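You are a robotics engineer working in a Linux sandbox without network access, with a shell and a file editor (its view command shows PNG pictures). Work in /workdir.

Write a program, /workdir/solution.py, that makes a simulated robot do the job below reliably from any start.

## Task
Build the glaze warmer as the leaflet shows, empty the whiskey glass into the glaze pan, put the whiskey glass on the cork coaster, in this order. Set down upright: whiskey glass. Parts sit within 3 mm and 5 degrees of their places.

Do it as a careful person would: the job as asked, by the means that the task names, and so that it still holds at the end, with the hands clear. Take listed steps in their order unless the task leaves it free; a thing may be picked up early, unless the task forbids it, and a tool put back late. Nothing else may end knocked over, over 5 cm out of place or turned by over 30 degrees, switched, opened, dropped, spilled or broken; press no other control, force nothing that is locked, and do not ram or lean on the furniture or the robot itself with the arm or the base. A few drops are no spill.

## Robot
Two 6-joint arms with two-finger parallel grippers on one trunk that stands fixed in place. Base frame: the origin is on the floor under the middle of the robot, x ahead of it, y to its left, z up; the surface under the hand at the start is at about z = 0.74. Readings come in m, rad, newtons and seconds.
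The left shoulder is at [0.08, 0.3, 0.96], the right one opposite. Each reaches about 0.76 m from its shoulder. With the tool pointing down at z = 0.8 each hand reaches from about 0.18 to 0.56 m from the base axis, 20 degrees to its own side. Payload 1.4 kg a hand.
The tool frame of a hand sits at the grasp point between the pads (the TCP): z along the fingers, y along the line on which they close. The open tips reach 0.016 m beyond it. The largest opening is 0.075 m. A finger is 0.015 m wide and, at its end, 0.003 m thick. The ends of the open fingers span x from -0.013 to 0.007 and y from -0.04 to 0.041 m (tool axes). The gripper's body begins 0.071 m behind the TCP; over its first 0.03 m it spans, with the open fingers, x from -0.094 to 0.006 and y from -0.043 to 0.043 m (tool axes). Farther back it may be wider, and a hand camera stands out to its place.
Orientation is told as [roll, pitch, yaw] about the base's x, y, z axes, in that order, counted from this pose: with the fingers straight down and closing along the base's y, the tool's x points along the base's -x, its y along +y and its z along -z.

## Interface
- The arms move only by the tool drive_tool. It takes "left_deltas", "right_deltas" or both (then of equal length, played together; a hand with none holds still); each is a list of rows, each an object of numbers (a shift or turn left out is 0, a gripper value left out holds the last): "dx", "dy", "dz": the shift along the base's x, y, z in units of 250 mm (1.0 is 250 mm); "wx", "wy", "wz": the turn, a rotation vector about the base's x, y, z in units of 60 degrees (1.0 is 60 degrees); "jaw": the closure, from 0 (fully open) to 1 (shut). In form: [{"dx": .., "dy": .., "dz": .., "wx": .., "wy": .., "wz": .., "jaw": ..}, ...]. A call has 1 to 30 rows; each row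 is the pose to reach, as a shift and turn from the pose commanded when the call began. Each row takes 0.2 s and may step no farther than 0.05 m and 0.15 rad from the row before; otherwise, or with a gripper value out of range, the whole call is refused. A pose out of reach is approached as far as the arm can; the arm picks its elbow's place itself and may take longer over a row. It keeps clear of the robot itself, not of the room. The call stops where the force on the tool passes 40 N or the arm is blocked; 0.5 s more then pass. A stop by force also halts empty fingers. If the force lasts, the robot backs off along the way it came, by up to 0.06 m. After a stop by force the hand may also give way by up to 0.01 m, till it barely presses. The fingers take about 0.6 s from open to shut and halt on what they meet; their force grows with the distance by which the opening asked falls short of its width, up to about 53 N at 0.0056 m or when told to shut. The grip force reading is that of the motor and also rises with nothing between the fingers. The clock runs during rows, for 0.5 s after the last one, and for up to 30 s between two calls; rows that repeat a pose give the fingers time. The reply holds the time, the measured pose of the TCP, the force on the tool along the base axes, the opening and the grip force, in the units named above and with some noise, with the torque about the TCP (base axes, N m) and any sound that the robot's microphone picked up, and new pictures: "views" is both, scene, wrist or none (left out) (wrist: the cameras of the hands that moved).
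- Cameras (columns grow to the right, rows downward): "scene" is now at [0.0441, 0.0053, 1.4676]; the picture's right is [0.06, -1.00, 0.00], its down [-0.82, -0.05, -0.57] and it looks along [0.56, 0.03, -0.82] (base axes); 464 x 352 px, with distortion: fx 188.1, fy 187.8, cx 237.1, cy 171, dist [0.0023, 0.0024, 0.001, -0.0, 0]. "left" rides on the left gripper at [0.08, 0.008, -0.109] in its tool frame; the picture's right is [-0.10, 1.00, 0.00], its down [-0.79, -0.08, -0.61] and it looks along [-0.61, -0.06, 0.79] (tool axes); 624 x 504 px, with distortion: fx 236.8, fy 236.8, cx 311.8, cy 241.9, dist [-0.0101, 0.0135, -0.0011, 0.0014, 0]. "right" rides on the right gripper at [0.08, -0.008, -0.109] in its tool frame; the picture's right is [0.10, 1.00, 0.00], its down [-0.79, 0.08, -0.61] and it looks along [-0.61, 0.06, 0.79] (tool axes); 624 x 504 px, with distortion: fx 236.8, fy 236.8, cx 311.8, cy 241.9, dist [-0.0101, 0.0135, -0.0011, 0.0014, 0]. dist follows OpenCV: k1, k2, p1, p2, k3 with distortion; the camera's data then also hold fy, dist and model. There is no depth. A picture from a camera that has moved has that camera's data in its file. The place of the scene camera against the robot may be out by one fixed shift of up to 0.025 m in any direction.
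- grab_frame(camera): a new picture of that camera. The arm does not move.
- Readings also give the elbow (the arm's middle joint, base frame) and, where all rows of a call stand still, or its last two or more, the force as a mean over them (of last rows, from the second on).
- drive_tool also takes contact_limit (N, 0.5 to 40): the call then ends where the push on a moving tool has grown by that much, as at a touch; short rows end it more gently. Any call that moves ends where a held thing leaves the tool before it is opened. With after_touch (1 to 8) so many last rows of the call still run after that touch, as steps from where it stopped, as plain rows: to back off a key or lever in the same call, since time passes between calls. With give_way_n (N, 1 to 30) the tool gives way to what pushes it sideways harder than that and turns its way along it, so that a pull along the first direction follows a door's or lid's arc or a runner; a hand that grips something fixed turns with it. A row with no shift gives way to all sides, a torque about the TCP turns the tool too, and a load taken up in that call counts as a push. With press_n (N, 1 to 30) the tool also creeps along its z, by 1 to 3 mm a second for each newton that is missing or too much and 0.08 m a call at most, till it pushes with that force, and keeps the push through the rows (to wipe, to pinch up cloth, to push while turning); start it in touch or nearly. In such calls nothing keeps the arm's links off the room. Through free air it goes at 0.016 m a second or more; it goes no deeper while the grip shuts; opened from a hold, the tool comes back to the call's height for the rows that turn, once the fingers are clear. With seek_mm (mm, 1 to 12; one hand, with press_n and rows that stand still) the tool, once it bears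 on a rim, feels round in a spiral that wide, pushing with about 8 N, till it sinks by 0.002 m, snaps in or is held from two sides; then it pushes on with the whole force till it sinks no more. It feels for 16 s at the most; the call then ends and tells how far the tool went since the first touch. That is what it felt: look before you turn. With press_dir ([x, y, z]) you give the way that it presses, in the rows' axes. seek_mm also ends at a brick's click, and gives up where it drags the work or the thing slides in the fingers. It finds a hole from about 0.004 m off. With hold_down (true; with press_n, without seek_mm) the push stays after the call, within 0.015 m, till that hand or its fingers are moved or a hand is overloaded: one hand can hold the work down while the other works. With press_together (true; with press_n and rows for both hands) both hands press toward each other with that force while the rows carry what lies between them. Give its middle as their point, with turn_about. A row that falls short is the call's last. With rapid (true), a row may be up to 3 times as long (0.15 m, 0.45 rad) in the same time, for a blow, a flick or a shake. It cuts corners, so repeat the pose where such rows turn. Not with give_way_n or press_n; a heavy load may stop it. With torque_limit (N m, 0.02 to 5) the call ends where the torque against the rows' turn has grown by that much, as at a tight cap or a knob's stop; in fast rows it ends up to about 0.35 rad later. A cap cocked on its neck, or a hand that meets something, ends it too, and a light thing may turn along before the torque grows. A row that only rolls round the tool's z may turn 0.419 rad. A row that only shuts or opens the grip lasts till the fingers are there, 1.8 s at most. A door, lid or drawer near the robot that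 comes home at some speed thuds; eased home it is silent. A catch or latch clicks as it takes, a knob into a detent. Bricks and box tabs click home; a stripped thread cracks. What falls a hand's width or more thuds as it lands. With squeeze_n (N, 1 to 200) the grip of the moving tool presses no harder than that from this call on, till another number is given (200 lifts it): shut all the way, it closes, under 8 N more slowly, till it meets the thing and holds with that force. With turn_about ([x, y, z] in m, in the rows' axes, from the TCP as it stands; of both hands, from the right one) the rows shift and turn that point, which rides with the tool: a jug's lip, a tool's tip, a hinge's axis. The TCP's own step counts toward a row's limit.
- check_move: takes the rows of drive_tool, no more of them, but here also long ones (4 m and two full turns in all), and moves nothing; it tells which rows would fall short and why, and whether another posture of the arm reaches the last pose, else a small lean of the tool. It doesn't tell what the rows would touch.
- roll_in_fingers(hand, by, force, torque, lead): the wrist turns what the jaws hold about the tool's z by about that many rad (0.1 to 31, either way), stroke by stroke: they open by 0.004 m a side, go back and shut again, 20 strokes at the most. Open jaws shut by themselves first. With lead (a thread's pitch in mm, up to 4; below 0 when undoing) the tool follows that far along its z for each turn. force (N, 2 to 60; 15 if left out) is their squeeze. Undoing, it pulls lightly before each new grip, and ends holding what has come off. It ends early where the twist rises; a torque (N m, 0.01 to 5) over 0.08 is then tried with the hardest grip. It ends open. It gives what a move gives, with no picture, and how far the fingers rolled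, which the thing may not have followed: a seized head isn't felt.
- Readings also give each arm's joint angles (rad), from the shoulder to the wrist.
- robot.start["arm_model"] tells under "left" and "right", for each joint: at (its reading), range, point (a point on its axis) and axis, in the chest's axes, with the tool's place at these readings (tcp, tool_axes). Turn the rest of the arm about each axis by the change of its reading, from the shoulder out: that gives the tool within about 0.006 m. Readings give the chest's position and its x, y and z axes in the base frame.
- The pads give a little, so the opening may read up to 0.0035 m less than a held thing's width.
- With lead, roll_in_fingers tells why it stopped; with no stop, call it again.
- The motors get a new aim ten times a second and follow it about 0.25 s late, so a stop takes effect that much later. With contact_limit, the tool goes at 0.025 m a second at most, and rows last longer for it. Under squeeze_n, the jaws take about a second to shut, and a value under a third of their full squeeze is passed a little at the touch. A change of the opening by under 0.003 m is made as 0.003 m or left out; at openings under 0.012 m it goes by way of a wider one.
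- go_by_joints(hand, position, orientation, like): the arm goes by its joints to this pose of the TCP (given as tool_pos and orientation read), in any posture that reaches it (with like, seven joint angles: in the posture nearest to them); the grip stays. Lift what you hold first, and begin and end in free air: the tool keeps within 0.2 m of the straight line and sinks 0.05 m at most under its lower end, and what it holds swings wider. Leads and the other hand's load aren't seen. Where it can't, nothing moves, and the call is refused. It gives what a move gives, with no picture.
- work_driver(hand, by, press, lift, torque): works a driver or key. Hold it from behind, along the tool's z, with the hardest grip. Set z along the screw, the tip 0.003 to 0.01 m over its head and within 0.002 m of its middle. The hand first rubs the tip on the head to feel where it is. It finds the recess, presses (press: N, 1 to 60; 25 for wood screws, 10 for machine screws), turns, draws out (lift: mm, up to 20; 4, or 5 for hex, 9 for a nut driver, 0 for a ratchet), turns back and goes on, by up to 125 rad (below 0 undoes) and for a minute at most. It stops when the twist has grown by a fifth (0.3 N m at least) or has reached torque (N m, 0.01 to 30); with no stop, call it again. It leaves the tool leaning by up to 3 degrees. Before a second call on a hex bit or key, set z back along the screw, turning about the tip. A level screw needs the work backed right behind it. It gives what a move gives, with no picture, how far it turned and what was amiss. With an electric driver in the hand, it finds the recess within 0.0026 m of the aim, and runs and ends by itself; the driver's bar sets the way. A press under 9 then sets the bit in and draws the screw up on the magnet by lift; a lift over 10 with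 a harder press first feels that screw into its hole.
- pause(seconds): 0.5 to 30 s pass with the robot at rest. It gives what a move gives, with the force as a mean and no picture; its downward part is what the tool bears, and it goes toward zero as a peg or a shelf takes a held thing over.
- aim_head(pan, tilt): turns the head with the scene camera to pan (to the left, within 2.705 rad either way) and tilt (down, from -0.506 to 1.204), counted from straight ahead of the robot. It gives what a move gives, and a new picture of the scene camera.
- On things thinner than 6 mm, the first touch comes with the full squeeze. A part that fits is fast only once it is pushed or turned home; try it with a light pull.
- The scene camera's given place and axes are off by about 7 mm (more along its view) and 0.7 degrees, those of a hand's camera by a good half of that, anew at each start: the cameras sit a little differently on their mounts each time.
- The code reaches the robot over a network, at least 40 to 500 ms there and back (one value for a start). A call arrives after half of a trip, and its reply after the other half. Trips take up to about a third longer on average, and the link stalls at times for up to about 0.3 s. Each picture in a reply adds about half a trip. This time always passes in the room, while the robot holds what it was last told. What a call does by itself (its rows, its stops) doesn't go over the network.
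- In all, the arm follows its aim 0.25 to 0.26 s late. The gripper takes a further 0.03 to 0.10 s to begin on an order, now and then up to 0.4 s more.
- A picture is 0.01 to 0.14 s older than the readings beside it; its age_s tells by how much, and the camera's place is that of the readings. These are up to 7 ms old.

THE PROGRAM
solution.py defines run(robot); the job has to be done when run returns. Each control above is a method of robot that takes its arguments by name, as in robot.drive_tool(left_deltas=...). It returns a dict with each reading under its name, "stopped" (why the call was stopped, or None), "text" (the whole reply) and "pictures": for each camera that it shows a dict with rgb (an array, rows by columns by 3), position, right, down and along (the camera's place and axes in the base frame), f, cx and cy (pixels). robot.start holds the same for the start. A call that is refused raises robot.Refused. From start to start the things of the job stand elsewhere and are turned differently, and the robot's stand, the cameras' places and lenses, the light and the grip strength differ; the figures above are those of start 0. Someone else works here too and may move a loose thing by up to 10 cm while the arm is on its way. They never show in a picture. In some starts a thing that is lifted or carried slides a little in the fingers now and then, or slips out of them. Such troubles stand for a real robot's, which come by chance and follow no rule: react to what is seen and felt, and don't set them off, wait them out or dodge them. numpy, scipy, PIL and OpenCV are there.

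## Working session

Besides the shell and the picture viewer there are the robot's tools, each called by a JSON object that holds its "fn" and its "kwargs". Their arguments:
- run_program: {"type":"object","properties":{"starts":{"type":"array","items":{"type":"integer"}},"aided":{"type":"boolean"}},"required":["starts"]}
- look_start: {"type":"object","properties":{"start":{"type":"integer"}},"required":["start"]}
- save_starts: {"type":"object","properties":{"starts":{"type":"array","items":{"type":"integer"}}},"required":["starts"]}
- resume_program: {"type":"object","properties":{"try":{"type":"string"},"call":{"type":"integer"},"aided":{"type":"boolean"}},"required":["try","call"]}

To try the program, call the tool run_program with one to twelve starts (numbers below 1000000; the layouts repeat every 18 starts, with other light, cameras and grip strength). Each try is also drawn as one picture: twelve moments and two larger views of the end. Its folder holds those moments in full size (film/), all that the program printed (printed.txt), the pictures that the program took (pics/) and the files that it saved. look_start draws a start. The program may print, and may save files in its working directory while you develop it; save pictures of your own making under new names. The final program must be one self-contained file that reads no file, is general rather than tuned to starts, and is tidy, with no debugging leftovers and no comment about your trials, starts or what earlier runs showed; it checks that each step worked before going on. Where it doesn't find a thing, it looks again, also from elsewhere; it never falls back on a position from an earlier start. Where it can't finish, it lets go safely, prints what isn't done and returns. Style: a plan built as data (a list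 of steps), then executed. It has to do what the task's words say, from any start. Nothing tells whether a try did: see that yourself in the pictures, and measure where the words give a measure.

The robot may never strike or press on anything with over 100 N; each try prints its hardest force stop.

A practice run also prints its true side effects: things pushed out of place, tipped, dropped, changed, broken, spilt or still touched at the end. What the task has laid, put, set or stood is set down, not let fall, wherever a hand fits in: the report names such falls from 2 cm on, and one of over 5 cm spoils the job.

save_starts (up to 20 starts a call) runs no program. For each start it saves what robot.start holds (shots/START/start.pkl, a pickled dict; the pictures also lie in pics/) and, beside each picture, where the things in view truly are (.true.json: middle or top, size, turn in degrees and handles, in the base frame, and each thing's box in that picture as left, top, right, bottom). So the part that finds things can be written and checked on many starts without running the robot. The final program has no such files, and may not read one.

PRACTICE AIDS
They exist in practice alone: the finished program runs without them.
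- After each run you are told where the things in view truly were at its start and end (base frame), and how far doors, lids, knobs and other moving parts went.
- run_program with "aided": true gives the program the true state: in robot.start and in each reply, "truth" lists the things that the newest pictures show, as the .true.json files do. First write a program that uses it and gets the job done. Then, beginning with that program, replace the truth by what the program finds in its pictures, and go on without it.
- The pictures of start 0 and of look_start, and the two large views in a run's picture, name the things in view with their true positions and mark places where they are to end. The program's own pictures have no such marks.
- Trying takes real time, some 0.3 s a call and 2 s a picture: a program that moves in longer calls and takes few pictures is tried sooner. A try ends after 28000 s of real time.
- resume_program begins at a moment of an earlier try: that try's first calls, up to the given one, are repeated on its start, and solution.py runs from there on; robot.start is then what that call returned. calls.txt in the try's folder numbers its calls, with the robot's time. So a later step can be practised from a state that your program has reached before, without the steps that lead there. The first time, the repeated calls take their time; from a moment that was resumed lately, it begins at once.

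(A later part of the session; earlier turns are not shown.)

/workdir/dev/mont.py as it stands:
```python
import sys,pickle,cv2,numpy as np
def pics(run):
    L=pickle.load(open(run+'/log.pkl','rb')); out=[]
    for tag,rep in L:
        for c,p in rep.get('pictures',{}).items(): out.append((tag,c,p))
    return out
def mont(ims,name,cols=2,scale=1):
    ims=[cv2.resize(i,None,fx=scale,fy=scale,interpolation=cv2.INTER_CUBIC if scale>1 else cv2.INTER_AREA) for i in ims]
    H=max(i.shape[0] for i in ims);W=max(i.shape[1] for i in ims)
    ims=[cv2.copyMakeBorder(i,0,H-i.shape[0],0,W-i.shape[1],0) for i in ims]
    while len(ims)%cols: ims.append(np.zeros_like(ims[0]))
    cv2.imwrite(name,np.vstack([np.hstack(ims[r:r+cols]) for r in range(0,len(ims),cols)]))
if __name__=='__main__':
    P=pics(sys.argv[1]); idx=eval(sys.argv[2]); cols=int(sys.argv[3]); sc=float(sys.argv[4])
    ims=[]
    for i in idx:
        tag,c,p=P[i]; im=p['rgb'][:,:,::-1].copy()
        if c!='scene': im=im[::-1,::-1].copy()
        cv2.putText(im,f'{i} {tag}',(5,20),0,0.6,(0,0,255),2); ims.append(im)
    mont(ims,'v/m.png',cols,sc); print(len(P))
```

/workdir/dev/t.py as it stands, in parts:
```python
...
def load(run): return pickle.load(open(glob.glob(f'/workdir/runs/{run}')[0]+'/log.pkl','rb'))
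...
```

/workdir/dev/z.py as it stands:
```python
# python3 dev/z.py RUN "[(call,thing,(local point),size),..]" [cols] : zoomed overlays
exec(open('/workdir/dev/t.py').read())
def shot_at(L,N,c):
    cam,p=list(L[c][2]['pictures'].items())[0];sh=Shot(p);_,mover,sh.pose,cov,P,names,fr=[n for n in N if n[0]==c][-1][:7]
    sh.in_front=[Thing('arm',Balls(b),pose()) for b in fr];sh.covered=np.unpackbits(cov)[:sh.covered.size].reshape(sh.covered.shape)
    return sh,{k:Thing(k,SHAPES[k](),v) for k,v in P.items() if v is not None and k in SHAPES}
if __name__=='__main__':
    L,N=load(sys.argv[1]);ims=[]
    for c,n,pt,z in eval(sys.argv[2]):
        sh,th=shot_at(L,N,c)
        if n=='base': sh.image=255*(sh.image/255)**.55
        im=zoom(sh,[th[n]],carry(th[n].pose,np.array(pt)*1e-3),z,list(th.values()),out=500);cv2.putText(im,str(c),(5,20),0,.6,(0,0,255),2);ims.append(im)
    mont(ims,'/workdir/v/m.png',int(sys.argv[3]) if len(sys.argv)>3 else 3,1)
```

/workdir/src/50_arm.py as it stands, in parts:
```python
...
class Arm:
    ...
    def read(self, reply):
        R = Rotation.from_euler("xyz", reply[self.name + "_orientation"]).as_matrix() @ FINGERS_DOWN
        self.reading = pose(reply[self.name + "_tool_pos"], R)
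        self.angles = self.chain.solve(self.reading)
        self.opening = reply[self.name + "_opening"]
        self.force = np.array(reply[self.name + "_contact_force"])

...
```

```bash
cd /workdir && cat src/20_shapes.py
```

```text
# ----------------------------------------------------------------------------------------- shapes

TABLE_Z, BOARD_Z, RAIL_HEIGHT, RACK_HEIGHT = 0.740, 0.752, 0.016, 0.014
BASE_HEIGHT, RECESS_DEPTH = 0.017, 0.011
PEG_ALONG, PEG_ACROSS, PEG_LENGTH = 0.042, 0.060, 0.009
FRAME_HEIGHT, PLATE_THICKNESS = 0.062, 0.004
PAN_RADIUS, PAN_HEIGHT = 0.061, 0.078
GLASS_RADIUS, GLASS_HEIGHT, COASTER_HEIGHT = 0.027, 0.080, 0.006
HANDLE = np.array([[0.084, 0, 0.0681], [0.152, 0, 0.0767]])

# How red, green and blue change on crossing an edge inwards; ANY takes every change of colour.
DARK = -np.ones(3) / 3
YELLOW = np.array([0.5, 0.5, -1.0])
BLUE = np.array([-1.0, 0.0, 1.0])
RED = np.array([1.0, -0.7, -0.3])
ANY = np.zeros(3)

# Columns of a table of edge samples. A sample shows where both of its faces look at the camera.
AT, ALONG, INWARD, FACE, OTHER_FACE, COLOUR = (slice(i, i + 3) for i in range(0, 18, 3))
WEIGHT = 18


def edge_table(at, along, inward, face, other_face, colour, weight):
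    columns = [np.broadcast_to(c, at.shape) for c in (at, along, inward, face, other_face, colour)]
    return np.hstack(columns + [np.full((len(at), 1), float(weight))])


def carry_edges(T, edges):
    moved = edges.copy()
    moved[:, :15] = (edges[:, :15].reshape(-1, 3) @ T[:3, :3].T).reshape(-1, 15)
    moved[:, AT] += T[:3, 3]
    return moved


def line(a, b, count, margin=0.06):
    a, b = np.array(a, float), np.array(b, float)
    return a + np.linspace(margin, 1 - margin, count)[:, None] * (b - a), unit(b - a)


def circle(centre, radius, count):
    """Points, tangents and outward normals of a level circle."""
    angle = (np.arange(count) + 0.5) * 2 * np.pi / count
    out = np.c_[np.cos(angle), np.sin(angle), np.zeros(count)]
    return centre + radius * out, np.cross(UP, out), out


class Shape:
    """Edges that a camera can see on a part, and the solids that it fills."""

    def __init__(self):
        self.edges = np.zeros((0, 19))
        self.barrels = []
        self.solids = []
        self.shading = None
        self.tint = None

    def mark(self, at, along, inward, face, colour, weight=1.0, other_face=None):
        other_face = face if other_face is None else other_face
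        self.edges = np.vstack([self.edges, edge_table(at, along, inward, face, other_face, colour, weight)])

    def corner(self, at, along, a, b, colour, from_a=1.0, from_b=1.0, crease=0.0):
        """The edge between faces a and b: an outline seen from either one, a crease from both."""
        if from_a:
            self.mark(at, along, -b, a, colour, from_a, -b)
        if from_b:
            self.mark(at, along, -a, b, colour, from_b, -a)
        if crease:
            self.mark(at, along, -b, a, ANY, crease, b)

    def slab(self, half, bottom, top, colour, pitch, crease=0.0, foot=1.0):
        """The edges of a box round the z axis."""
        for out in (X_AXIS, Y_AXIS, -X_AXIS, -Y_AXIS):
            side = np.cross(UP, out)
            middle, reach = out * (np.abs(out[:2]) @ half), side * (np.abs(side[:2]) @ half)
            count = max(4, int(2 * norm(reach) / pitch))
            at, along = line(middle - reach, middle + reach, count, 0.06 if count > 4 else 0.25)
            self.corner(at + UP * top, along, UP, out, colour, crease=crease)
            self.corner(at + UP * bottom, along, out, -UP, colour, foot, foot)

    def disc(self, centre, radius, count, colour, weight=1.0):
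        at, along, out = circle(np.array(centre, float), radius, count)
        self.mark(at, along, -out, UP, colour, weight)

    def hoop(self, z, radius, count, inward, colour, weight=1.0):
        at, along, out = circle(UP * z, radius, count)
        self.mark(at, along, inward, out, colour, weight)

    def barrel(self, a, b, radius, count, colour, weight=1.0, flare=0.0):
        self.barrels.append((np.array(a, float), np.array(b, float), radius, count, colour, weight, flare))

    def box(self, low, high):
        low, high = np.array(low, float), np.array(high, float)
        self.solids.append((False, (low + high) / 2, (high - low) / 2))

    def drum(self, radius, bottom, top, at=(0, 0)):
        self.solids.append((True, np.r_[at, (bottom + top) / 2], np.array([radius, radius, (top - bottom) / 2])))

    def edges_from(self, eye):
        """All edge samples, with the outlines that the round parts show to an eye."""
        tables = [self.edges]
        for a, b, radius, count, colour, weight, flare in self.barrels:
            at, along = line(a, b, count, 0.1)
            radii = radius + flare * np.linspace(0.1, 0.9, count)
            across = eye - a - along * ((eye - a) @ along)
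            if norm(across) > 1.2 * radius:
                near, side = radius / norm(across), np.cross(along, unit(across))
                for sign in (1, -1):
                    out = unit(across) * near + sign * side * np.sqrt(1 - near ** 2)
                    view = unit(eye - at)
                    tables.append(edge_table(at + times(radii, out), along, -out, view, view, colour, weight))
        return np.vstack(tables)

    def distance(self, points):
        """Signed distance of points from the solids."""
        nearest = np.full(points.shape[:-1], np.inf)
        for round_, centre, half in self.solids:
            x, y, z = (np.abs(points[..., i] - centre[i]) for i in range(3))
            sides = [np.hypot(x, y) - half[0]] if round_ else [x - half[0], y - half[1]]
            d = np.array(sides + [z - half[2]])
            nearest = np.minimum(nearest, np.sqrt((np.maximum(d, 0) ** 2).sum(0)) + np.minimum(d.max(0), 0))
        return nearest

    def skin(self):
        """Points that cover the solids."""
        points = []
        for round_, centre, half in self.solids:
            x, y, z = (np.linspace(-h, h, 2 + int(h / 0.012)) for h in half)
            if round_:
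                points += [circle(centre + UP * level, half[0], 4 + int(half[0] / 0.004))[0] for level in z]
            else:
                points.append(centre + combinations(x, y, z).T)
        return np.vstack(points)

    def hides(self, points, eye, grow, first=None):
        """Which points lie behind or in the (first so many) solids, grown by a margin, seen from an eye."""
        hidden = np.zeros(len(points), bool)
        ray = eye - points + 1e-9
        for round_, centre, half in self.solids[:first]:
            start, half = points - centre, half + grow
            a, b = (-half - start) / ray, (half - start) / ray
            enter, leave = np.minimum(a, b).max(1), np.maximum(a, b).min(1)
            if round_:
                square = (ray[:, :2] ** 2).sum(1)
                middle = -(start[:, :2] * ray[:, :2]).sum(1) / square
                chord = np.sqrt(np.maximum(middle ** 2 - ((start[:, :2] ** 2).sum(1) - half[..., 0] ** 2) / square, 0))
                enter, leave = np.maximum(enter, middle - chord), np.minimum(leave, middle + chord)
            hidden |= (enter < leave) & (leave > 0) & (enter < 1)
        return hidden


class Balls:
    """A shape made of balls, each a centre and a radius."""

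    def __init__(self, balls):
        self.centres, self.radii = balls[:, :3], balls[:, 3]

    def distance(self, points):
        squares = (points ** 2).sum(-1)[..., None] - 2 * points @ self.centres.T + (self.centres ** 2).sum(-1)
        return (np.sqrt(np.maximum(squares, 0)) - self.radii).min(-1)

    def hides(self, points, eye, grow):
        ray, out = (eye - points)[:, None], self.centres - points[:, None]
        share = np.clip((out * ray).sum(-1) / (ray ** 2).sum(-1), 0, 1)
        return (norm(out - times(share, ray)) < self.radii + grow).any(-1)


def peg_holes():
    return [np.array([a * PEG_ALONG, b * PEG_ACROSS, 0]) for a in (-1, 1) for b in (-1, 1)]


def board_shape():
    s = Shape()
    s.slab((0.1697, 0.2798), -0.011, 0, -YELLOW, 0.012, foot=0.3)
    s.box((-0.170, -0.280, -0.012), (0.170, 0.280, 0))
    for rail in (0.020, 0.120):
        s.box((rail - 0.005, -0.235, 0), (rail + 0.005, -0.135, RAIL_HEIGHT))
    return s


def rack_shape():
    s = Shape()
    s.slab((0.065, 0.040), 0, 0.0136, YELLOW, 0.008, foot=0.0)
    s.box((-0.065, -0.040, 0), (0.065, 0.040, RACK_HEIGHT))
    return s


def block_shape(low, high):
    s = Shape()
    s.box(low, high)
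    return s


def trunk_shape():
    """The robot's own deck with the mast of its head and both shoulders."""
    s = block_shape((-0.3, -0.47, 0.7), (0.17, 0.47, 0.87))
    s.drum(0.05, 0.87, 1.5, (-0.035, 0))
    for side in (1, -1):
        s.drum(0.06, 0.87, 1.02, (0.06, side * 0.3))
    return s


def base_shape():
    s = Shape()
    s.slab((0.0727, 0.0727), 0.0035, BASE_HEIGHT, DARK, 0.006, crease=0.4, foot=0.8)
    for hole in peg_holes():
        s.disc(hole + UP * BASE_HEIGHT, 0.0044, 10, DARK)
    at, along, out = circle(UP * BASE_HEIGHT, 0.0288, 36)
    s.mark(at, along, -out, UP, DARK, 1.0, -out)
    s.box((-0.073, -0.073, 0), (0.073, 0.073, BASE_HEIGHT))
    return s


def can_shape():
    s = Shape()
    s.hoop(0.0137, 0.0281, 40, UP, BLUE)
    s.hoop(0.0344, 0.0281, 40, -UP, BLUE)
    s.barrel(UP * 0.0137, UP * 0.0344, 0.0281, 6, BLUE)
    at, along, out = circle(UP * 0.0396, 0.0272, 40)
    s.mark(at, along, -out, UP, ANY, 0.7, -out)
    s.drum(0.028, 0, 0.040)
    return s


def frame_shape():
    """Long axis along x, origin under the middle of the lower bar."""
    s = Shape()
    lines = [(wall, (-half, 0, z), (half, 0, z), count) for wall, half, z, count in (
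        (-UP, 0.037, 0.0005, 14), (UP, 0.028, 0.0148, 10), (-UP, 0.028, 0.0472, 10), (UP, 0.037, 0.0619, 14))]
    for side in (1, -1):
        lines += [(-side * X_AXIS, (side * 0.0362, 0, 0.023), (side * 0.0362, 0, 0.039), 4),
                  (side * X_AXIS, (side * 0.0539, 0, 0.002), (side * 0.0539, 0, 0.060), 12)]
        x = side * PEG_ALONG
        for z in (-0.007, FRAME_HEIGHT + 0.002):
            s.barrel((x, 0, z), (x, 0, z + 0.005), 0.0035, 3, YELLOW, 0.5)
        s.drum(0.004, -PEG_LENGTH, FRAME_HEIGHT + PEG_LENGTH, (x, 0))
        s.box((side * 0.045 - 0.009, -0.004, 0), (side * 0.045 + 0.009, 0.004, FRAME_HEIGHT))
    for face, (wall, a, b, count) in itertools.product((Y_AXIS, -Y_AXIS), lines):
        at, along = line(a, b, count)
        s.corner(at + face * 0.004, along, face, wall, YELLOW, crease=0.4)
    s.box((-0.054, -0.004, 0), (0.054, 0.004, 0.015))
    s.box((-0.054, -0.004, 0.047), (0.054, 0.004, FRAME_HEIGHT))
    return s


def plate_shape():
    s = Shape()
    s.slab((0.0729, 0.0729), 0.0002, 0.0039, ANY, 0.006, crease=0.5)
    s.disc(UP * 0.0039, 0.0355, 40, ANY)
    at, along, out = circle(UP * 0.0002, 0.0355, 40)
    s.mark(at, along, -out, -out, ANY)
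    for hole in peg_holes():
        s.disc(hole + UP * 0.0039, 0.0045, 10, ANY)
    s.box((-0.073, -0.073, 0), (0.073, 0.073, PLATE_THICKNESS))
    return s


def bowl_shape():
    s = Shape()
    s.disc(UP * 0.0782, 0.0604, 72, -RED)
    s.hoop(0.0024, 0.0587, 60, UP, RED)
    s.barrel(UP * 0.008, UP * 0.072, 0.0582, 8, RED, 0.3, flare=0.0027)
    s.drum(PAN_RADIUS, 0, PAN_HEIGHT)
    s.shading = 1
    return s


def pan_shape():
    """Origin under the middle of the bowl, handle along x."""
    s = bowl_shape()
    s.barrel(*HANDLE, 0.0088, 14, ANY)
    s.barrel((0.063, 0, 0.0654), HANDLE[0], 0.0045, 4, RED)
    s.box((0.061, -0.009, 0.059), (0.152, 0.009, 0.086))
    return s


def glass_shape():
    s = Shape()
    s.disc(UP * GLASS_HEIGHT, 0.0269, 40, DARK)
    s.disc(UP * GLASS_HEIGHT, 0.0246, 40, -DARK)
    at, along, _ = circle(UP * GLASS_HEIGHT, 0.026, 24)
    s.mark(at, along, -UP, -UP, DARK)
    s.hoop(0.0003, 0.0245, 32, UP, ANY)
    s.barrel(UP * 0.008, UP * 0.060, 0.0252, 10, ANY, 0.5, flare=0.001)
    s.drum(GLASS_RADIUS, 0, GLASS_HEIGHT)
    s.shading = 0
    return s


def coaster_shape():
    s = Shape()
    at, along, out = circle(UP * 0.0053, 0.0419, 56)
    s.mark(at, along, -out, UP, ANY)
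    s.drum(0.042, 0, COASTER_HEIGHT)
    s.tint = YELLOW
    return s


# Outline of each open finger of the right hand in tool axes: up the inner side, round the tip and
# down the outer side. The left hand is its mirror image.
FINGER_OUTLINES = 1e-3 * np.array([
    [[-48.0, -39.8, -32.7], [-9.9, -37.7, 12.0], [4.0, -38.3, 18.0], [5.7, -40.6, 16.4],
     [6.0, -45.3, -11.6], [4.9, -62.0, -48.5], [4.5, -62.3, -68.1]],
    [[-55.6, 39.6, -41.6], [-8.9, 37.0, 12.9], [4.1, 37.6, 17.5], [5.8, 39.8, 16.3],
     [5.9, 44.6, -11.2], [6.3, 62.0, -53.4], [6.8, 61.5, -60.6]]])
WIDEST = 0.075


def finger_outlines(side, opening):
    outlines = FINGER_OUTLINES * [1, -side, 1]
    return outlines + np.sign(outlines) * Y_AXIS * (opening - WIDEST) / 2


def fingers_shape(side, opening):
    s = Shape()
    for outline in finger_outlines(side, opening):
        inside = outline[[0, 1, 4, 5]].mean(0)
        for a, b, count in zip(outline, outline[1:], (14, 4, 2, 8, 14, 6)):
            at, along = line(a, b, count, 0.3 if count == 2 else 0.12)
            s.mark(at, along, unit(inside - (a + b) / 2), np.array([0.6, 0, -0.8]), DARK)
    return s


def hand_balls(opening):
    """Balls (centre in tool axes, radius) that fill the fingers, and others for the body and camera."""
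    finger = 1e-3 * np.array([[-7, 13, 2], [3, 15, 2], [-14, 3, 3], [3, 3, 3], [-24, -10, 4], [-10, -10, 4],
                              [2, -10, 4], [-34, -28, 8], [-18, -28, 8], [-2, -28, 8], [-42, -46, 12],
                              [-24, -46, 12], [-6, -46, 12], [-58, -62, 12], [-32, -62, 12], [-6, -62, 12]])
    x, z, radius = finger.T
    fingers = np.vstack([np.c_[x, sign * (opening / 2 + radius), z, radius] for sign in (1, -1)])
    palm = combinations((-79, -56, -33, -9), (-47, -16, 16, 47), [-86], [15]).T
    rest = [[-44, 0, -115, 34], [-44, 0, -145, 34], [-44, 0, -166, 40],
            [86, 0, -117, 26], [55, 0, -130, 14], [25, 0, -135, 14]]
    return fingers, 1e-3 * np.vstack([palm, rest])


class Thing:
    """A shape with a name and a pose; the pose is None while the thing's place is not known."""

    def __init__(self, name, shape, where=None):
        self.name, self.shape, self.pose, self.last_pose = name, shape, where, None

    def lose(self):
        if self.pose is not None:
            self.pose, self.last_pose = None, self.pose

    @property
    def position(self):
        return origin(self.pose)

    @property
    def top(self):
        skin = carry(self.pose, self.shape.skin())
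        return np.r_[skin[:, :2].mean(0), skin[:, 2].max()]

    def distance(self, points):
        return self.shape.distance(carry(inverse(self.pose), points))
```

```bash
cd /workdir && export OMP_NUM_THREADS=1 OPENBLAS_NUM_THREADS=1; cat > dev/q1.py <<'E'
exec(open('/workdir/dev/t.py').read())
L,N=load(sys.argv[1]); name=sys.argv[2]
for c in eval(sys.argv[3]):
    t=L[c][2].get('truth',[])
    ns=[n for n in N if n[0]==c]
    P=ns[-1][4] if ns else {}
    print(c,[(o['name'][:6],o['centre'],o['yaw'],o['tilt']) for o in t if name in o['name'] or 'base' in o['name']], {k:np.round(v[:3,3]*1e3,1).tolist() for k,v in P.items() if v is not None and (name in k or k=='base')})
E
python3 dev/q1.py 016_start2 frame "[64,65,70,71,74,75,107,108,119,120,154,155]"; python3 dev/z.py 016_start2 "[(75,'far frame',(-42,0,-5),40),(75,'far frame',(42,0,-5),40),(74,'far frame',(-42,0,-5),80),(75,'base',(0,60,17),160),(71,'far frame',(0,0,0),160),(70,'far frame',(-42,0,0),160)]"
```

```text
64 [('side f', [0.408, -0.265, 0.797], 0.0, 0), ('side f', [0.6, -0.024, 0.816], -88.0, 1), ('warmer', [0.602, -0.085, 0.76], -90.0, 0)] {'base': [612.1, -85.1, 752.0], 'near frame': [415.7, -262.5, 766.0], 'far frame': [611.5, -26.0, 784.7]}
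65 [('side f', [0.408, -0.265, 0.797], 0.0, 0), ('side f', [0.6, -0.024, 0.816], -88.0, 1), ('warmer', [0.602, -0.085, 0.76], -90.0, 0)] {'base': [612.1, -85.1, 752.0], 'near frame': [415.7, -262.5, 766.0], 'far frame': [611.5, -26.0, 784.7]}
70 [('side f', [0.408, -0.265, 0.797], 0.0, 0), ('side f', [0.601, -0.023, 0.814], -88.0, 0), ('warmer', [0.602, -0.085, 0.76], -90.0, 0)] {'base': [612.1, -85.1, 752.0], 'near frame': [415.7, -262.5, 766.0], 'far frame': [613.1, -24.8, 783.0]}
71 [('side f', [0.408, -0.265, 0.797], 0.0, 0), ('side f', [0.601, -0.023, 0.814], -88.0, 0), ('warmer', [0.602, -0.085, 0.76], -90.0, 0)] {'base': [612.1, -85.1, 752.0], 'near frame': [415.7, -262.5, 766.0], 'far frame': [613.1, -24.8, 783.0]}
74 [('side f', [0.408, -0.265, 0.797], 0.0, 0), ('side f', [0.602, -0.023, 0.808], -88.0, 2), ('warmer', [0.602, -0.085, 0.76], -90.0, 0)] {'base': [612.1, -85.1, 752.0], 'near frame': [415.7, -262.5, 766.0], 'far frame': [613.9, -24.9, 776.6]}
75 [('side f', [0.408, -0.265, 0.797], 0.0, 0), ('side f', [0.602, -0.023, 0.808], -88.0, 2), ('warmer', [0.602, -0.085, 0.76], -90.0, 0)] {'base': [612.1, -85.1, 752.0], 'near frame': [415.7, -262.5, 766.0], 'far frame': [613.9, -24.9, 776.6]}
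107 [('side f', [0.408, -0.265, 0.797], 0.0, 0), ('side f', [0.602, -0.023, 0.808], -88.0, 2), ('warmer', [0.602, -0.085, 0.76], -90.0, 0)] {'base': [612.1, -85.1, 752.0], 'near frame': [415.7, -262.5, 766.0], 'far frame': [613.7, -25.0, 776.5]}
108 [('side f', [0.408, -0.265, 0.797], 0.0, 0), ('side f', [0.602, -0.023, 0.808], -88.0, 2), ('warmer', [0.602, -0.085, 0.76], -90.0, 0)] {'base': [612.1, -85.1, 752.0], 'near frame': [415.7, -262.5, 766.0], 'far frame': [613.7, -25.0, 776.5]}
119 [('side f', [0.408, -0.265, 0.797], 0.0, 0), ('side f', [0.601, -0.023, 0.807], -88.0, 3), ('warmer', [0.602, -0.085, 0.76], -90.0, 0)] {'base': [612.1, -85.1, 752.0], 'near frame': [415.7, -262.5, 766.0], 'far frame': [613.7, -24.9, 775.8]}
120 [('side f', [0.408, -0.265, 0.797], 0.0, 0), ('side f', [0.601, -0.023, 0.807], -88.0, 3), ('warmer', [0.602, -0.085, 0.76], -90.0, 0)] {'base': [612.1, -85.1, 752.0], 'near frame': [415.7, -262.5, 766.0], 'far frame': [613.7, -24.9, 775.8]}
154 [('side f', [0.408, -0.265, 0.797], 0.0, 0), ('side f', [0.602, -0.023, 0.808], -88.0, 2), ('warmer', [0.602, -0.085, 0.76], -90.0, 0)] {'base': [612.1, -85.1, 752.0], 'near frame': [415.7, -262.5, 766.0], 'far frame': [613.8, -24.8, 776.6]}
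155 [('side f', [0.408, -0.265, 0.797], 0.0, 0), ('side f', [0.602, -0.023, 0.808], -88.0, 2), ('warmer', [0.602, -0.085, 0.76], -90.0, 0)] {'base': [612.1, -85.1, 752.0], 'near frame': [415.7, -262.5, 766.0], 'far frame': [613.8, -24.8, 776.6]}
```

View /workdir/v/m.png

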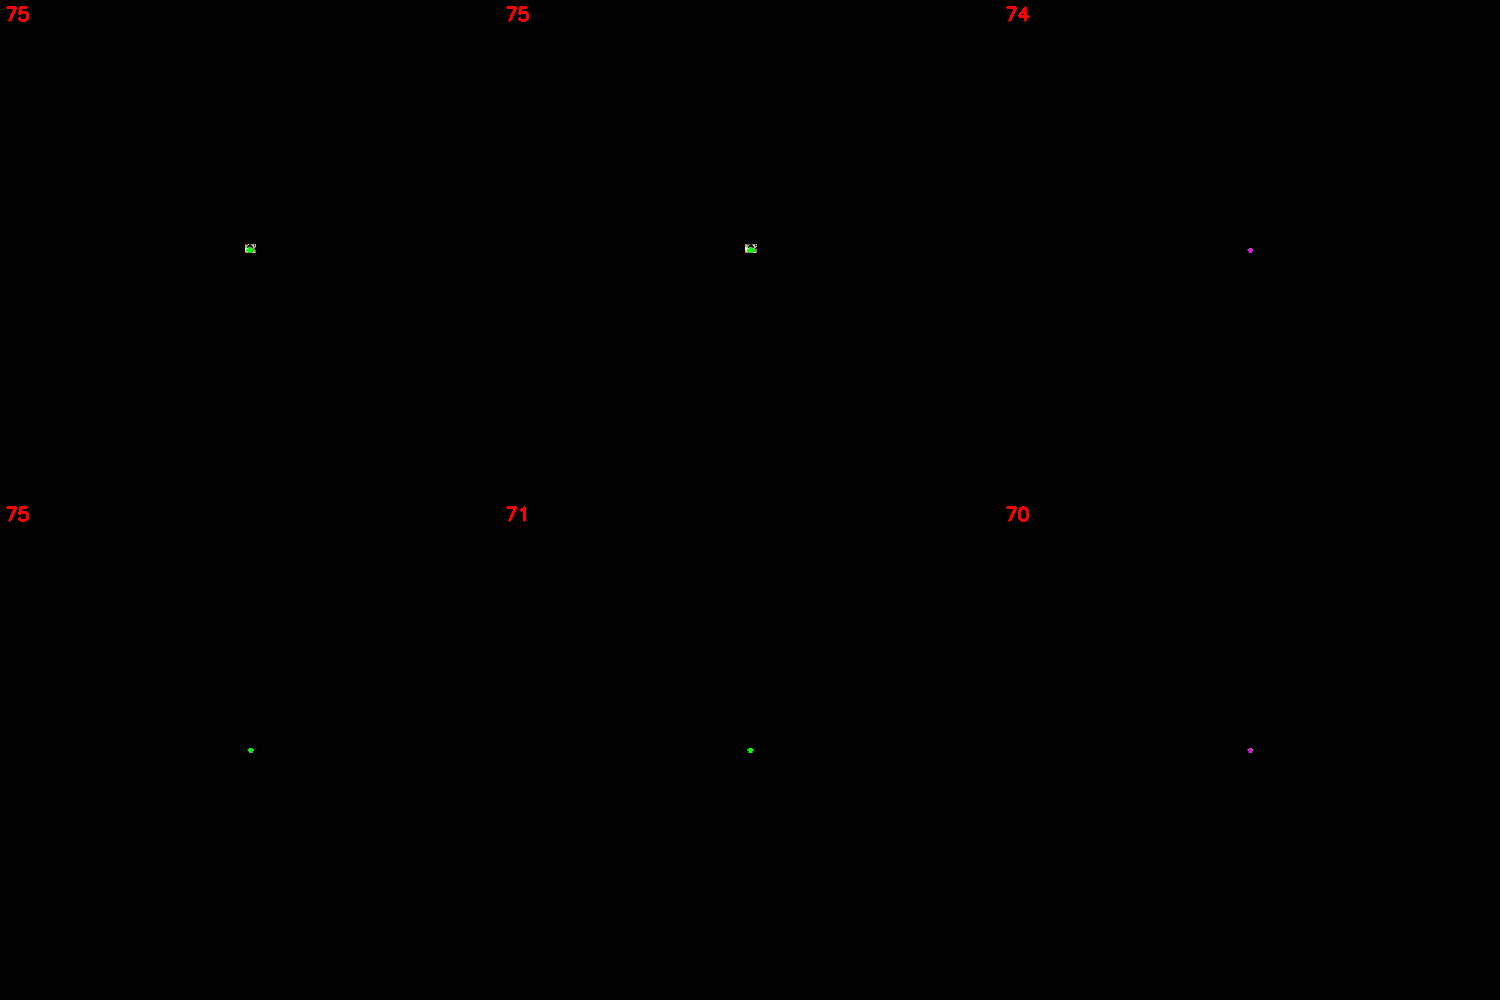

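```bash
cd /workdir && export OMP_NUM_THREADS=1 OPENBLAS_NUM_THREADS=1; python3 dev/z.py 016_start2 "[(75,'far frame',(0,0,25),.14),(75,'base',(0,30,17),.22),(74,'base',(0,30,17),.22),(74,'far frame',(-40,0,25),.10),(71,'far frame',(0,0,0),.16),(62,'base',(0,0,17),.3)]"
```

```text
(no output)
```

View /workdir/v/m.png

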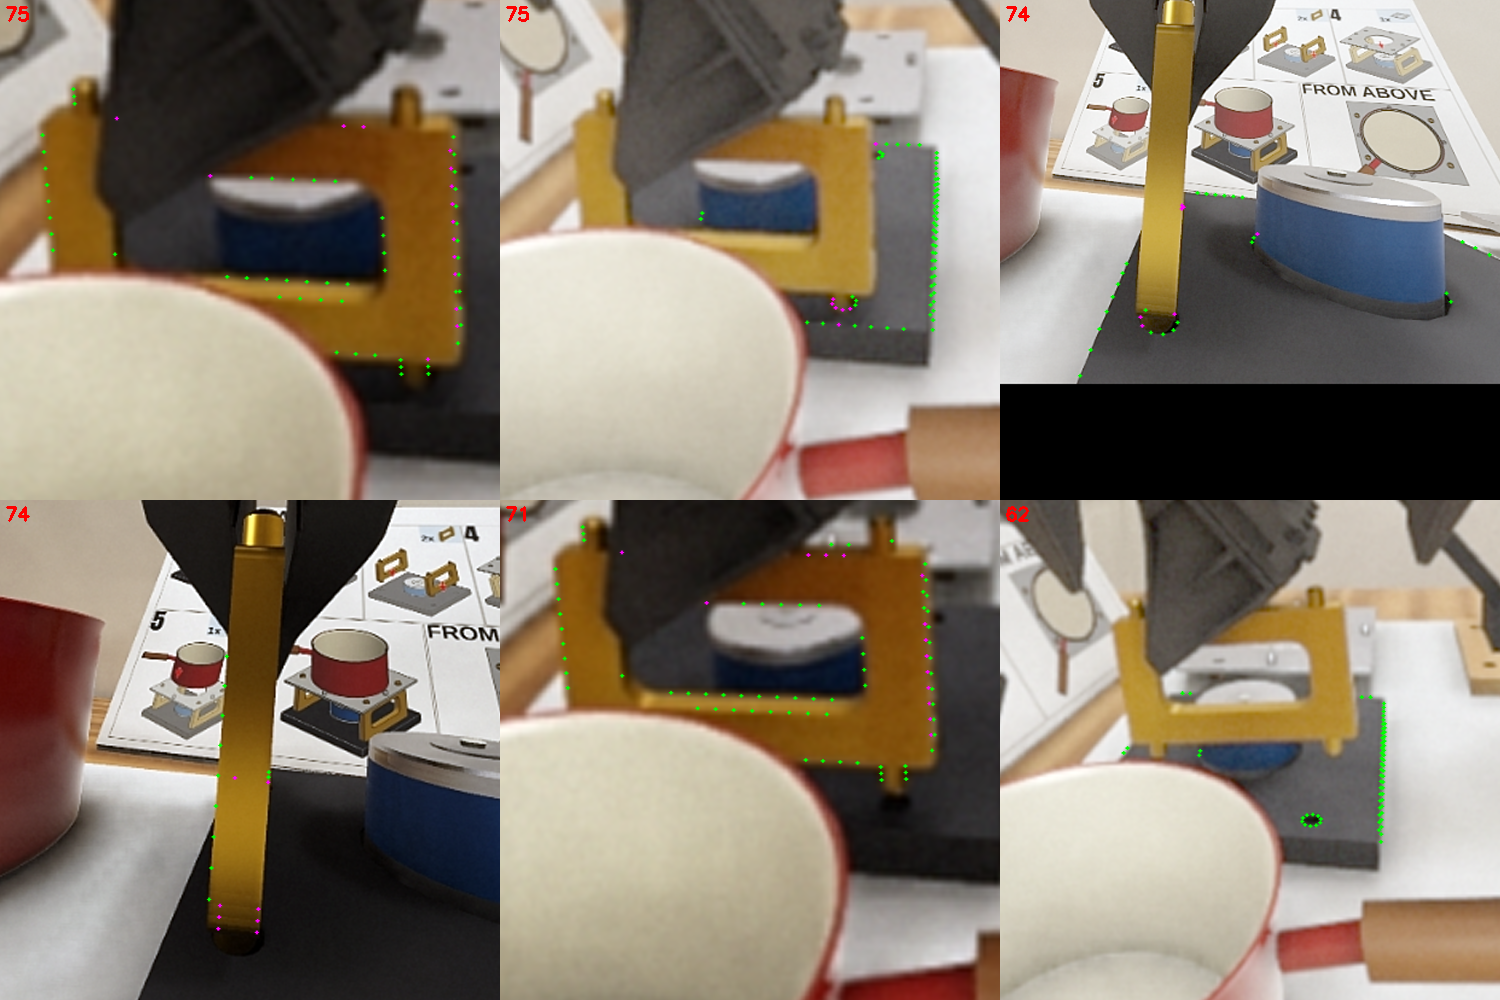

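```bash
cd /workdir && cat src/30_vision.py src/40_kinematics.py; cat dev/t.py
```

```text
# ----------------------------------------------------------------------------------------- vision

def white_balanced(rgb):
    """The picture with its palest bright parts made grey and given a set brightness."""
    pixels = rgb[::4, ::4].reshape(-1, 3).astype(np.float32)
    pixels = pixels[pixels.mean(1) >= np.percentile(pixels.mean(1), 70)]
    warmth = (pixels[:, 0] - pixels[:, 2]) / (pixels.sum(1) + 1)
    white = np.median(pixels[warmth <= np.percentile(warmth, 30)], axis=0)
    return rgb.astype(np.float32) * (220 / np.maximum(white, 60))


class Shot:
    """A picture with its lens and the best known pose of its camera."""

    def __init__(self, picture):
        self.image = white_balanced(np.asarray(picture["rgb"]))
        self.pose = pose(picture["position"], orthonormal(np.c_[picture["right"], picture["down"], picture["along"]]))
        self.focal = np.array([picture["f"], picture.get("fy", picture["f"])])
        self.centre = np.array([picture["cx"], picture["cy"]])
        self.lens = np.array(picture.get("dist", np.zeros(5)), float)
        self.size = np.array(self.image.shape[1::-1])
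        self.covered = np.zeros(self.image.shape[:2], np.uint8)
        self.in_front = []
        self.sure = False

    @property
    def eye(self):
        return origin(self.pose)

    def project(self, points):
        v = (points - self.eye) @ axes(self.pose)
        depth = np.maximum(v[..., 2], 1e-3)
        x, y = np.clip(v[..., 0] / depth, -3, 3), np.clip(v[..., 1] / depth, -3, 3)
        k1, k2, p1, p2, k3 = self.lens
        r = np.minimum(x * x + y * y, 4)
        gain = 1 + r * (k1 + r * (k2 + r * k3))
        flat = np.stack([x * gain + 2 * p1 * x * y + p2 * (r + 2 * x * x),
                         y * gain + 2 * p2 * x * y + p1 * (r + 2 * y * y)], -1)
        return flat * self.focal + self.centre

    def shows(self, pixels):
        inside = ((pixels > 3) & (pixels < self.size - 4)).all(-1)
        index = np.clip(np.rint(pixels), 0, self.size - 1).astype(int)
        return inside & (self.covered[index[..., 1], index[..., 0]] == 0)

    def cover_gripper(self, tool, side, opening):
        """Leaves out the pixels that the hand's own fingers and body take up."""
        body = np.array([[0.005, y, -0.060] for y in (-0.05, 0.05)])
        for outline in (*finger_outlines(side, opening), body):
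            pixels = self.project(carry(tool, outline))
            down = pixels[[0, -1]] * [1, 0] + [0, self.size[1]]
            cv2.fillPoly(self.covered, [np.rint(np.vstack([pixels, down[::-1]])).astype(np.int32)], 1)
        self.covered = cv2.dilate(self.covered, np.ones((7, 7), np.uint8))

    def normals(self, edges, at):
        """Pixels of the edge samples at these points and the unit normals that point inwards."""
        pixels = self.project(at)
        along = unit(self.project(at + 1e-4 * edges[..., ALONG]) - pixels)
        normal = along[..., ::-1] * [-1, 1]
        inward = self.project(at + 1e-4 * edges[..., INWARD]) - pixels
        return pixels, normal * np.where((normal * inward).sum(-1) < 0, -1, 1)[..., None]

    def visible_edges(self, things, scenery=()):
        """The edge samples of the things that face the camera and that nothing hides."""
        tables = []
        for thing in things:
            eye = carry(inverse(thing.pose), self.eye)
            edges = thing.shape.edges_from(eye)
            view = unit(eye - edges[:, AT])
            edges = edges[((view * edges[:, FACE]).sum(1) > 0.03) & ((view * edges[:, OTHER_FACE]).sum(1) > 0)]
            edges = carry_edges(thing.pose, edges[~thing.shape.hides(edges[:, AT], eye, -0.0025, thing.shape.shading)])
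            edges = edges[self.shows(self.project(edges[:, AT]))]
            for other in [*scenery, *self.in_front]:
                if other is not thing and other.pose is not None and len(edges):
                    back = inverse(other.pose)
                    points = carry(back, edges[:, AT])
                    touching = other.shape.distance(points) < 0.003
                    margin = np.where(touching, -0.0015, 0.002)[:, None]
                    edges = edges[~other.shape.hides(points, carry(back, self.eye), margin)]
            tables.append(edges)
        return np.vstack(tables)

    def colours(self, pixels):
        pixels = pixels.astype(np.float32)
        return cv2.remap(self.image, pixels[..., 0], pixels[..., 1], cv2.INTER_LINEAR,
                         borderMode=cv2.BORDER_REPLICATE)

    def contrast_across(self, edges, pixels, normals, reach):
        """The wanted contrast at each half pixel along each normal, from -reach to reach."""
        middle = pixels[:, None] + normals[:, None] * np.arange(-reach - 1, reach + 1.1, 0.5)[:, None]
        along = (normals[:, ::-1] * [-1, 1])[:, None]
        profile = sum(self.colours(middle + k * along) for k in (-1, 0, 1)) / 3
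        return contrast(profile[:, 4:] - profile[:, :-4], edges[:, None, COLOUR]) * self.shows(middle[:, 2:-2])

    def pixel_rates(self, at, normals, pivot):
        """How far each sample moves along its normal per unit of a twist about the pivot."""
        moves = self.project(at[:, None] + 1e-5 * np.eye(3)) - self.project(at)[:, None]
        rates = (moves * normals[:, None]).sum(-1) / 1e-5
        return np.c_[rates, np.cross(at - pivot, rates)]


def contrast(change, colour):
    return np.where(colour.any(-1), (change * colour).sum(-1), norm(change) / 1.7)


def nearest_edges(strength, reach):
    """Offset of the best matching edge along each normal, and how clear that edge is (0 to 1)."""
    offsets, middle = np.arange(-reach, reach + 0.1, 0.5), strength[:, 1:-1]
    peaks = (middle >= strength[:, :-2]) & (middle > strength[:, 2:]) & (middle > 4)
    merit = peaks * np.sqrt(np.abs(middle)) * np.exp(-(offsets[1:-1] / reach) ** 2)
    best, rows = merit.argmax(1) + 1, np.arange(len(strength))
    a, b, c = (strength[rows, best + k] for k in (-1, 0, 1))
    offset = offsets[best] + np.clip(0.25 * (a - c) / np.minimum(a - 2 * b + c, -1e-6), -0.25, 0.25)
    return offset, peaks.any(1) * np.clip(b / 12, 0, 1)


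class Fit:
    """A twist found in pictures, its covariance, and the weight of edges in view and matched."""

    def __init__(self, twist, covariance, in_view=0.0, matched=0.0):
        self.twist, self.covariance, self.in_view, self.matched = twist, covariance, in_view, matched

    @property
    def share(self):
        return self.matched / max(self.in_view, 1e-9)

    @property
    def merit(self):
        return 1.3 * self.matched - 0.3 * self.in_view

    def holds(self, share=0.5, matched=15):
        return self.share >= share and self.matched >= matched


def fit_edges(mover, shots, things, scenery, prior):
    """Moves one thing, or the camera of one shot, until the edges lie on those in the pictures."""
    start, sign = mover.pose, -1 if isinstance(mover, Shot) else 1
    stiffness = np.linalg.inv(prior)

    def sample(twist, reach):
        mover.pose = nudged(start, twist)
        parts = [(np.zeros(0), np.zeros((0, 6)), np.zeros((0, 4 * reach + 1)))]
        for shot in shots:
            edges = shot.visible_edges(things, scenery)
            if len(edges):
                pixels, normals = shot.normals(edges, edges[:, AT])
                parts.append((edges[:, WEIGHT], sign * shot.pixel_rates(edges[:, AT], normals, origin(mover.pose)),
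                              shot.contrast_across(edges, pixels, normals, reach)))
        return [np.concatenate(column) for column in zip(*parts)]

    def refine(twist):
        result = Fit(twist, prior)
        for reach in (4, 3, 2, 2):
            worth, rates, strength = sample(twist, reach)
            if len(worth) < 6:
                return Fit(twist, prior)
            offset, clarity = nearest_edges(strength, reach)
            step = np.zeros(6)
            for _ in range(4):
                weight = worth * clarity / (1 + ((offset - rates @ step) * 3 / reach) ** 2) ** 2
                information = rates.T @ (rates * weight[:, None]) + stiffness
                step = np.linalg.solve(information, rates.T @ (weight * offset) - stiffness @ twist)
            twist = twist + step
            close = np.exp(-((offset - rates @ step) / 1.1) ** 4) * clarity
            result = Fit(twist, np.linalg.inv(information), worth.sum(), close @ worth)
        return result

    best, root = refine(np.zeros(6)), np.linalg.cholesky(prior)
    for scale in (1, 0.5, 0.25):
        twists, wander = likely_twists(sample, best.twist * (scale < 1), scale * root)
        best = max([best, *map(refine, twists)], key=lambda fit: fit.merit - 0.5 * fit.twist @ stiffness @ fit.twist)
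        if wander < 6:
            break
    mover.pose = nudged(start, best.twist)
    return best


def likely_twists(sample, centre, root):
    """Starting points for a fit, from draws round a twist, and how many pixels those draws wander."""
    rates = (sample(centre, 1)[1] @ root).astype(np.float32)
    if len(rates) < 6:
        return [], 0
    wander = float(np.sqrt(np.mean((rates ** 2).sum(1))))
    reach = int(np.clip(4 * wander, 6, 90))
    worth, _, strength = sample(centre, reach)
    merit = (np.sqrt(np.clip(strength / 40, 0, 1)) * worth[:, None]).astype(np.float32)
    rng = np.random.default_rng(0)
    draws, width = rng.normal(0, 1.3, (2500, 6)), 0.35
    while True:
        blurred = cv2.GaussianBlur(merit, (0, 1), max(1.0, 2 * width * wander))
        index = np.clip(2 * (draws @ rates.T + reach) + 0.5, 0, 4 * reach).astype(int)
        score = blurred[np.arange(len(worth)), index].sum(1) - 0.15 * (draws ** 2).sum(1)
        draws = draws[np.argsort(-score)]
        if width * wander < 0.5:
            break
        draws = np.repeat(draws[:100], 15, axis=0) + rng.normal(0, 0.8 * width, (1500, 6))
        width *= 0.65
    picks = []
    for draw in draws[:400]:
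        if len(picks) < 3 and all(np.sqrt(np.mean((rates @ (draw - p)) ** 2)) > 1.2 for p in picks):
            picks.append(draw)
    return [centre + root @ draw for draw in picks], wander


def edge_votes(shot, thing, poses, blur):
    """For a thing at poses that are close and turned alike: the contrast on its edges, and their weight."""
    middle = poses[len(poses) // 2]
    edges = shot.visible_edges([Thing(thing.name, thing.shape, middle)])
    edges = edges[::1 + len(edges) // 70 * (len(poses) > 1)]
    if not len(edges):
        return np.zeros((2, len(poses)))
    normals = blur * shot.normals(edges, edges[:, AT])[1]
    pixels = shot.project(edges[:, AT] + (origin(poses) - origin(middle))[:, None])
    across, along = (contrast(shot.colours(pixels + step) - shot.colours(pixels - step), edges[:, COLOUR])
                     for step in (normals, normals[:, ::-1] * [-1, 1]))
    votes, weight = np.clip((across - 0.5 * np.abs(along)) / 25, 0, 1), edges[:, WEIGHT] * shot.shows(pixels)
    if thing.shape.tint is not None:
        inside = shot.colours(pixels + 2 * normals)
        votes *= np.clip(inside @ thing.shape.tint / (0.1 * inside.sum(-1) + 5), 0, 1)
    return np.array([(votes * weight).sum(1), weight.sum(1)])


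def likely_poses(shots, thing, poses, count, blur=1.5):
    """The best few of the given poses for a thing, well apart."""
    kinds = np.c_[np.floor(origin(poses) / [0.06, 0.06, 1]), np.round(poses[:, :2, 2] / 0.06),
                  np.round(yaw_of(poses) / DEG)]
    group = np.unique(kinds, axis=0, return_inverse=True)[1].ravel()
    tally = np.zeros((2, len(poses)))
    for members in (group == g for g in range(group.max() + 1)):
        tally[:, members] = sum(edge_votes(shot, thing, poses[members], blur) for shot in shots)
    score = tally[0] / (tally[1] + 0.3 * tally[1].max() + 1e-9)
    found = []
    for _ in range(count):
        found.append(poses[score.argmax()])
        score[norm(origin(poses) - origin(found[-1])) < 0.02] = -1
    return found


def spun(T, degrees):
    """Poses turned about their own upright axis by each of the angles."""
    return (T[..., None, :, :] @ upright(yaw=np.array(degrees) * DEG)).reshape(-1, 4, 4)


def grid(centre, half_x, half_y, pitch):
    x, y = np.meshgrid(np.arange(-half_x, half_x + 1e-9, pitch), np.arange(-half_y, half_y + 1e-9, pitch))
    return centre + np.c_[x.ravel(), y.ravel(), np.zeros(x.size)]


# ------------------------------------------------------------------------------------- kinematics

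JOINTS = [0, 1, 3, 4, 5, 6]


class Chain:
    """An arm as its motors tell it: a swivel, three joints in one upright plane, a swing and a roll.

    Its angles are zero with all links pointing straight up and the swing and roll in their middle.
    """

    def __init__(self, model, chest):
        points = np.array(model["point"])[JOINTS] + chest
        axis = unit(np.array(model["axis"])[JOINTS])
        wrist = points[5] + axis[5] * ((points[4] - points[5]) @ axis[5])
        tool = pose(np.array(model["tcp"]) + chest, orthonormal(np.array(model["tool_axes"]).T))
        self.shoulder = np.r_[points[0, :2], points[1, 2]]
        self.outset = norm(points[1] - self.shoulder)
        self.lengths = norm(np.diff([*points[1:4], wrist], axis=0))
        self.wrist_in_tool = carry(inverse(tool), wrist)
        sense = np.sign((axis * [UP, Y_AXIS, Y_AXIS, Y_AXIS, -X_AXIS, -UP]).sum(1))
        travel = (np.array(model["range"]).T - model["at"])[:, JOINTS]
        self.limits = self.solve(tool) + np.sort(sense * travel, axis=0)

    def joints(self, angles):
        """Where the shoulder, the elbow, the end of the forearm and the wrist are."""
        out = np.stack([np.cos(angles[..., :1]), np.sin(angles[..., :1]), 0 * angles[..., :1]], -1)
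        pitch = np.cumsum(angles[..., 1:4], -1)[..., None]
        links = self.lengths[:, None] * (np.sin(pitch) * out + np.cos(pitch) * UP)
        return self.shoulder + np.cumsum(np.concatenate([self.outset * out, links], -2), -2)

    def forward(self, angles):
        R = (turn(times(angles[..., 0], UP)) @ turn(times(angles[..., 1:4].sum(-1) - np.pi, Y_AXIS))
             @ turn(times(angles[..., 4], -X_AXIS)) @ turn(times(angles[..., 5], -UP)) @ FINGERS_DOWN)
        return pose(self.joints(angles)[..., 3, :] - R @ self.wrist_in_tool, R)

    def solve(self, tool):
        """Joint angles for a tool pose; out of reach, the elbow comes out stretched."""
        wrist = carry(tool, self.wrist_in_tool) - self.shoulder
        swivel = np.arctan2(wrist[..., 1], wrist[..., 0])
        R = turn(times(swivel, -UP)) @ axes(tool) @ FINGERS_DOWN
        pitch = np.arctan2(R[..., 0, 2], R[..., 2, 2]) + np.pi
        swing, roll = np.arcsin(np.clip(R[..., 1, 2], -1, 1)), -np.arctan2(R[..., 1, 0], R[..., 1, 1])
        upper, fore, last = self.lengths
        out, up = norm(wrist[..., :2]) - self.outset - last * np.sin(pitch), wrist[..., 2] - last * np.cos(pitch)
        elbow = np.arccos(np.clip((out ** 2 + up ** 2 - upper ** 2 - fore ** 2) / (2 * upper * fore), -1, 1))
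        lift = np.arctan2(out, up) - np.arctan2(fore * np.sin(elbow), upper + fore * np.cos(elbow))
        return np.stack([swivel, lift, elbow, pitch - lift - elbow, swing, roll], -1)

    def slack(self, angles):
        """How far the nearest joint is from its end, or the elbow or wrist from lining up."""
        ends = np.minimum(angles - self.limits[0], self.limits[1] - angles).min(-1)
        return np.minimum(ends, np.minimum(0.5 * (angles[..., 2] - 0.2), 1.35 - np.abs(angles[..., 4])))


class Calibration:
    """A Kalman filter for where the tool truly is at given joint readings.

    Its state holds joint offsets, a shift and tilt of the shoulder, a twist of the tool, the sag of
    shoulder and elbow, and a remainder that holds only near the present posture.
    """

    OFFSETS, SHOULDER, TOOL, SAG, LOCAL = slice(0, 6), slice(6, 12), slice(12, 18), slice(18, 20), slice(20, 26)
    LOCAL_SPREAD = np.r_[[0.0015] * 3, [0.003] * 3]

    def __init__(self, chain):
        self.chain = chain
        self.state = np.zeros(26)
        self.covariance = np.diag(np.r_[0.012, 0.012, 0.015, 0.035, 0.035, 0.035,
                                        0.014, 0.014, 0.005, 0.003, 0.003, 0.008,
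                                        [0.0015] * 3, [0.003] * 3, 0.02, 0.03, self.LOCAL_SPREAD] ** 2)

    def tool(self, angles, state=None):
        state = self.state if state is None else state
        joints = self.chain.joints(angles)
        levers = norm(joints[..., 3:, :2] - joints[..., :2, :2]) - [0.4, 0.25]
        angles = angles + state[..., self.OFFSETS] + (state[..., self.SAG] * levers) @ np.eye(6)[1:3]
        shoulder = pose(self.chain.shoulder)
        tool = nudged(shoulder, state[..., self.SHOULDER]) @ inverse(shoulder) @ self.chain.forward(angles)
        return nudged(tool @ nudged(pose(), state[..., self.TOOL]), state[..., self.LOCAL])

    def angles_for(self, target):
        """The joint readings that truly put the tool at a pose."""
        angles = self.chain.solve(target)
        for _ in range(3):
            angles = self.chain.solve(nudged(target, twist_between(self.tool(angles), self.chain.forward(angles))))
        return angles

    def rates(self, angles, mount):
        """Twist of the camera per unit of each state."""
        varied = self.tool(angles, self.state + 1e-5 * np.eye(len(self.state)))
        return twist_between(self.tool(angles) @ mount, varied @ mount).T / 1e-5

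    def age(self, distance):
        """Forgets the local remainder as the hand moves on."""
        keep = np.ones(len(self.state))
        keep[self.LOCAL] = 0.97 * np.exp(-distance / 0.2)
        self.state *= keep
        self.covariance *= np.outer(keep, keep)
        self.covariance[self.LOCAL, self.LOCAL] += np.diag((1 - keep[self.LOCAL] ** 2) * self.LOCAL_SPREAD ** 2)

    def widened(self, doubt):
        """The covariance with a larger doubt about the local remainder."""
        covariance = self.covariance.copy()
        covariance[self.LOCAL, self.LOCAL] += np.diag((doubt * self.LOCAL_SPREAD) ** 2)
        return covariance

    def learn(self, rates, fit, covariance):
        prior = rates @ covariance @ rates.T
        gain = covariance @ rates.T @ np.linalg.inv(prior)
        self.state = self.state + gain @ fit.twist
        self.covariance = covariance - gain @ (prior - fit.covariance) @ gain.T


import sys,glob,pickle,json,time,types
sys.path.insert(0,'/workdir/dev')
from mont import *
for f in sorted(glob.glob('/workdir/src/*.py')): exec(compile(open(f).read(),f,'exec'))
np.set_printoptions(precision=4,suppress=True,linewidth=170)
def truth(s):
    T={}
    for o in json.load(open(f'/workdir/shots/{s%18}/pics/000_scene.true.json'))['things']:
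        n=o['name'];c=np.array(o['centre']);y=o['yaw']*DEG;foot=np.r_[c[:2],o['foot_top_z'][0]]
        if n=='glaze pan': T['pan']=upright(np.r_[c[:2]-.0455*np.array([np.cos(y),np.sin(y)]),.752],y)
        elif n=='side frame': T['frame2' if 'frame1' in T else 'frame1']=upright(np.r_[c[:2],.766],np.pi/2)
        elif n=='white prep board': T['board']=upright(np.r_[c[:2],.752]);T['rack']=upright(np.r_[c[:2]+[-.11,-.18],.752],np.pi/2)
        elif n!='glaze warmer leaflet': T[n.split()[-1]]=upright(foot)
    return T
def things(s):
    return {n:Thing(n,globals()[n.strip('12')+'_shape'](),T) for n,T in truth(s).items()}
def overlay(shot,ths,scenery=(),sc=1.5,flip=True):
    im=np.clip(shot.image,0,255).astype(np.uint8)[:,:,::-1].copy();im[shot.covered>0]//=2
    im=cv2.resize(im,None,fx=sc,fy=sc,interpolation=cv2.INTER_CUBIC);e=shot.visible_edges(ths,scenery)
    if len(e):
        px,nr=shot.normals(e,e[:,AT]);off,cl=nearest_edges(shot.contrast_across(e,px,nr,2),2)
        for p,o,c in zip((px+.5)*sc-.5,off,cl): cv2.circle(im,tuple((p*16).astype(int)),18,(0,255,0) if c>.4 and abs(o)<1 else (255,0,255),-1,cv2.LINE_AA,4)
    return im[::-1,::-1].copy() if flip else im
def load(run): return pickle.load(open(glob.glob(f'/workdir/runs/{run}')[0]+'/log.pkl','rb'))
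def survey(s):
    L,N=load(f'008_start{s}');P=[p for n,k,r in L[1:] for c,p in r.get('pictures',{}).items() if c!='scene']
    shots=[]
    for p,(T,cov) in zip(P,N[0][0]):
        sh=Shot(p);sh.pose=T;sh.covered=cov;shots.append(sh)
    b=Bench();b.lay_kit(N[0][1]);W=N[0][1]@inverse(truth(s)['board'])
    return b,shots,{n:W@T for n,T in truth(s).items()}
def zoom(sh,ths,point,size,scenery=(),out=400):
    p=sh.project(np.asarray(point,float));w=size*237/norm(sh.eye-point);sc=out/w
    M=np.array([[-sc,0,out/2+sc*p[0]],[0,-sc,out/2+sc*p[1]]])
    im=cv2.warpAffine(np.clip(sh.image,0,255).astype(np.uint8)[:,:,::-1],M,(out,out),flags=cv2.INTER_CUBIC)
    e=sh.visible_edges(ths,scenery) if ths else []
    if len(e):
        px,nr=sh.normals(e,e[:,AT]);off,cl=nearest_edges(sh.contrast_across(e,px,nr,2),2)
        for q,o,c in zip(px@M[:,:2].T+M[:,2],off,cl): cv2.circle(im,tuple((q*16).astype(int)),22,(0,255,0) if c>.4 and abs(o)<1 else (255,0,255),-1,cv2.LINE_AA,4)
    return im
```

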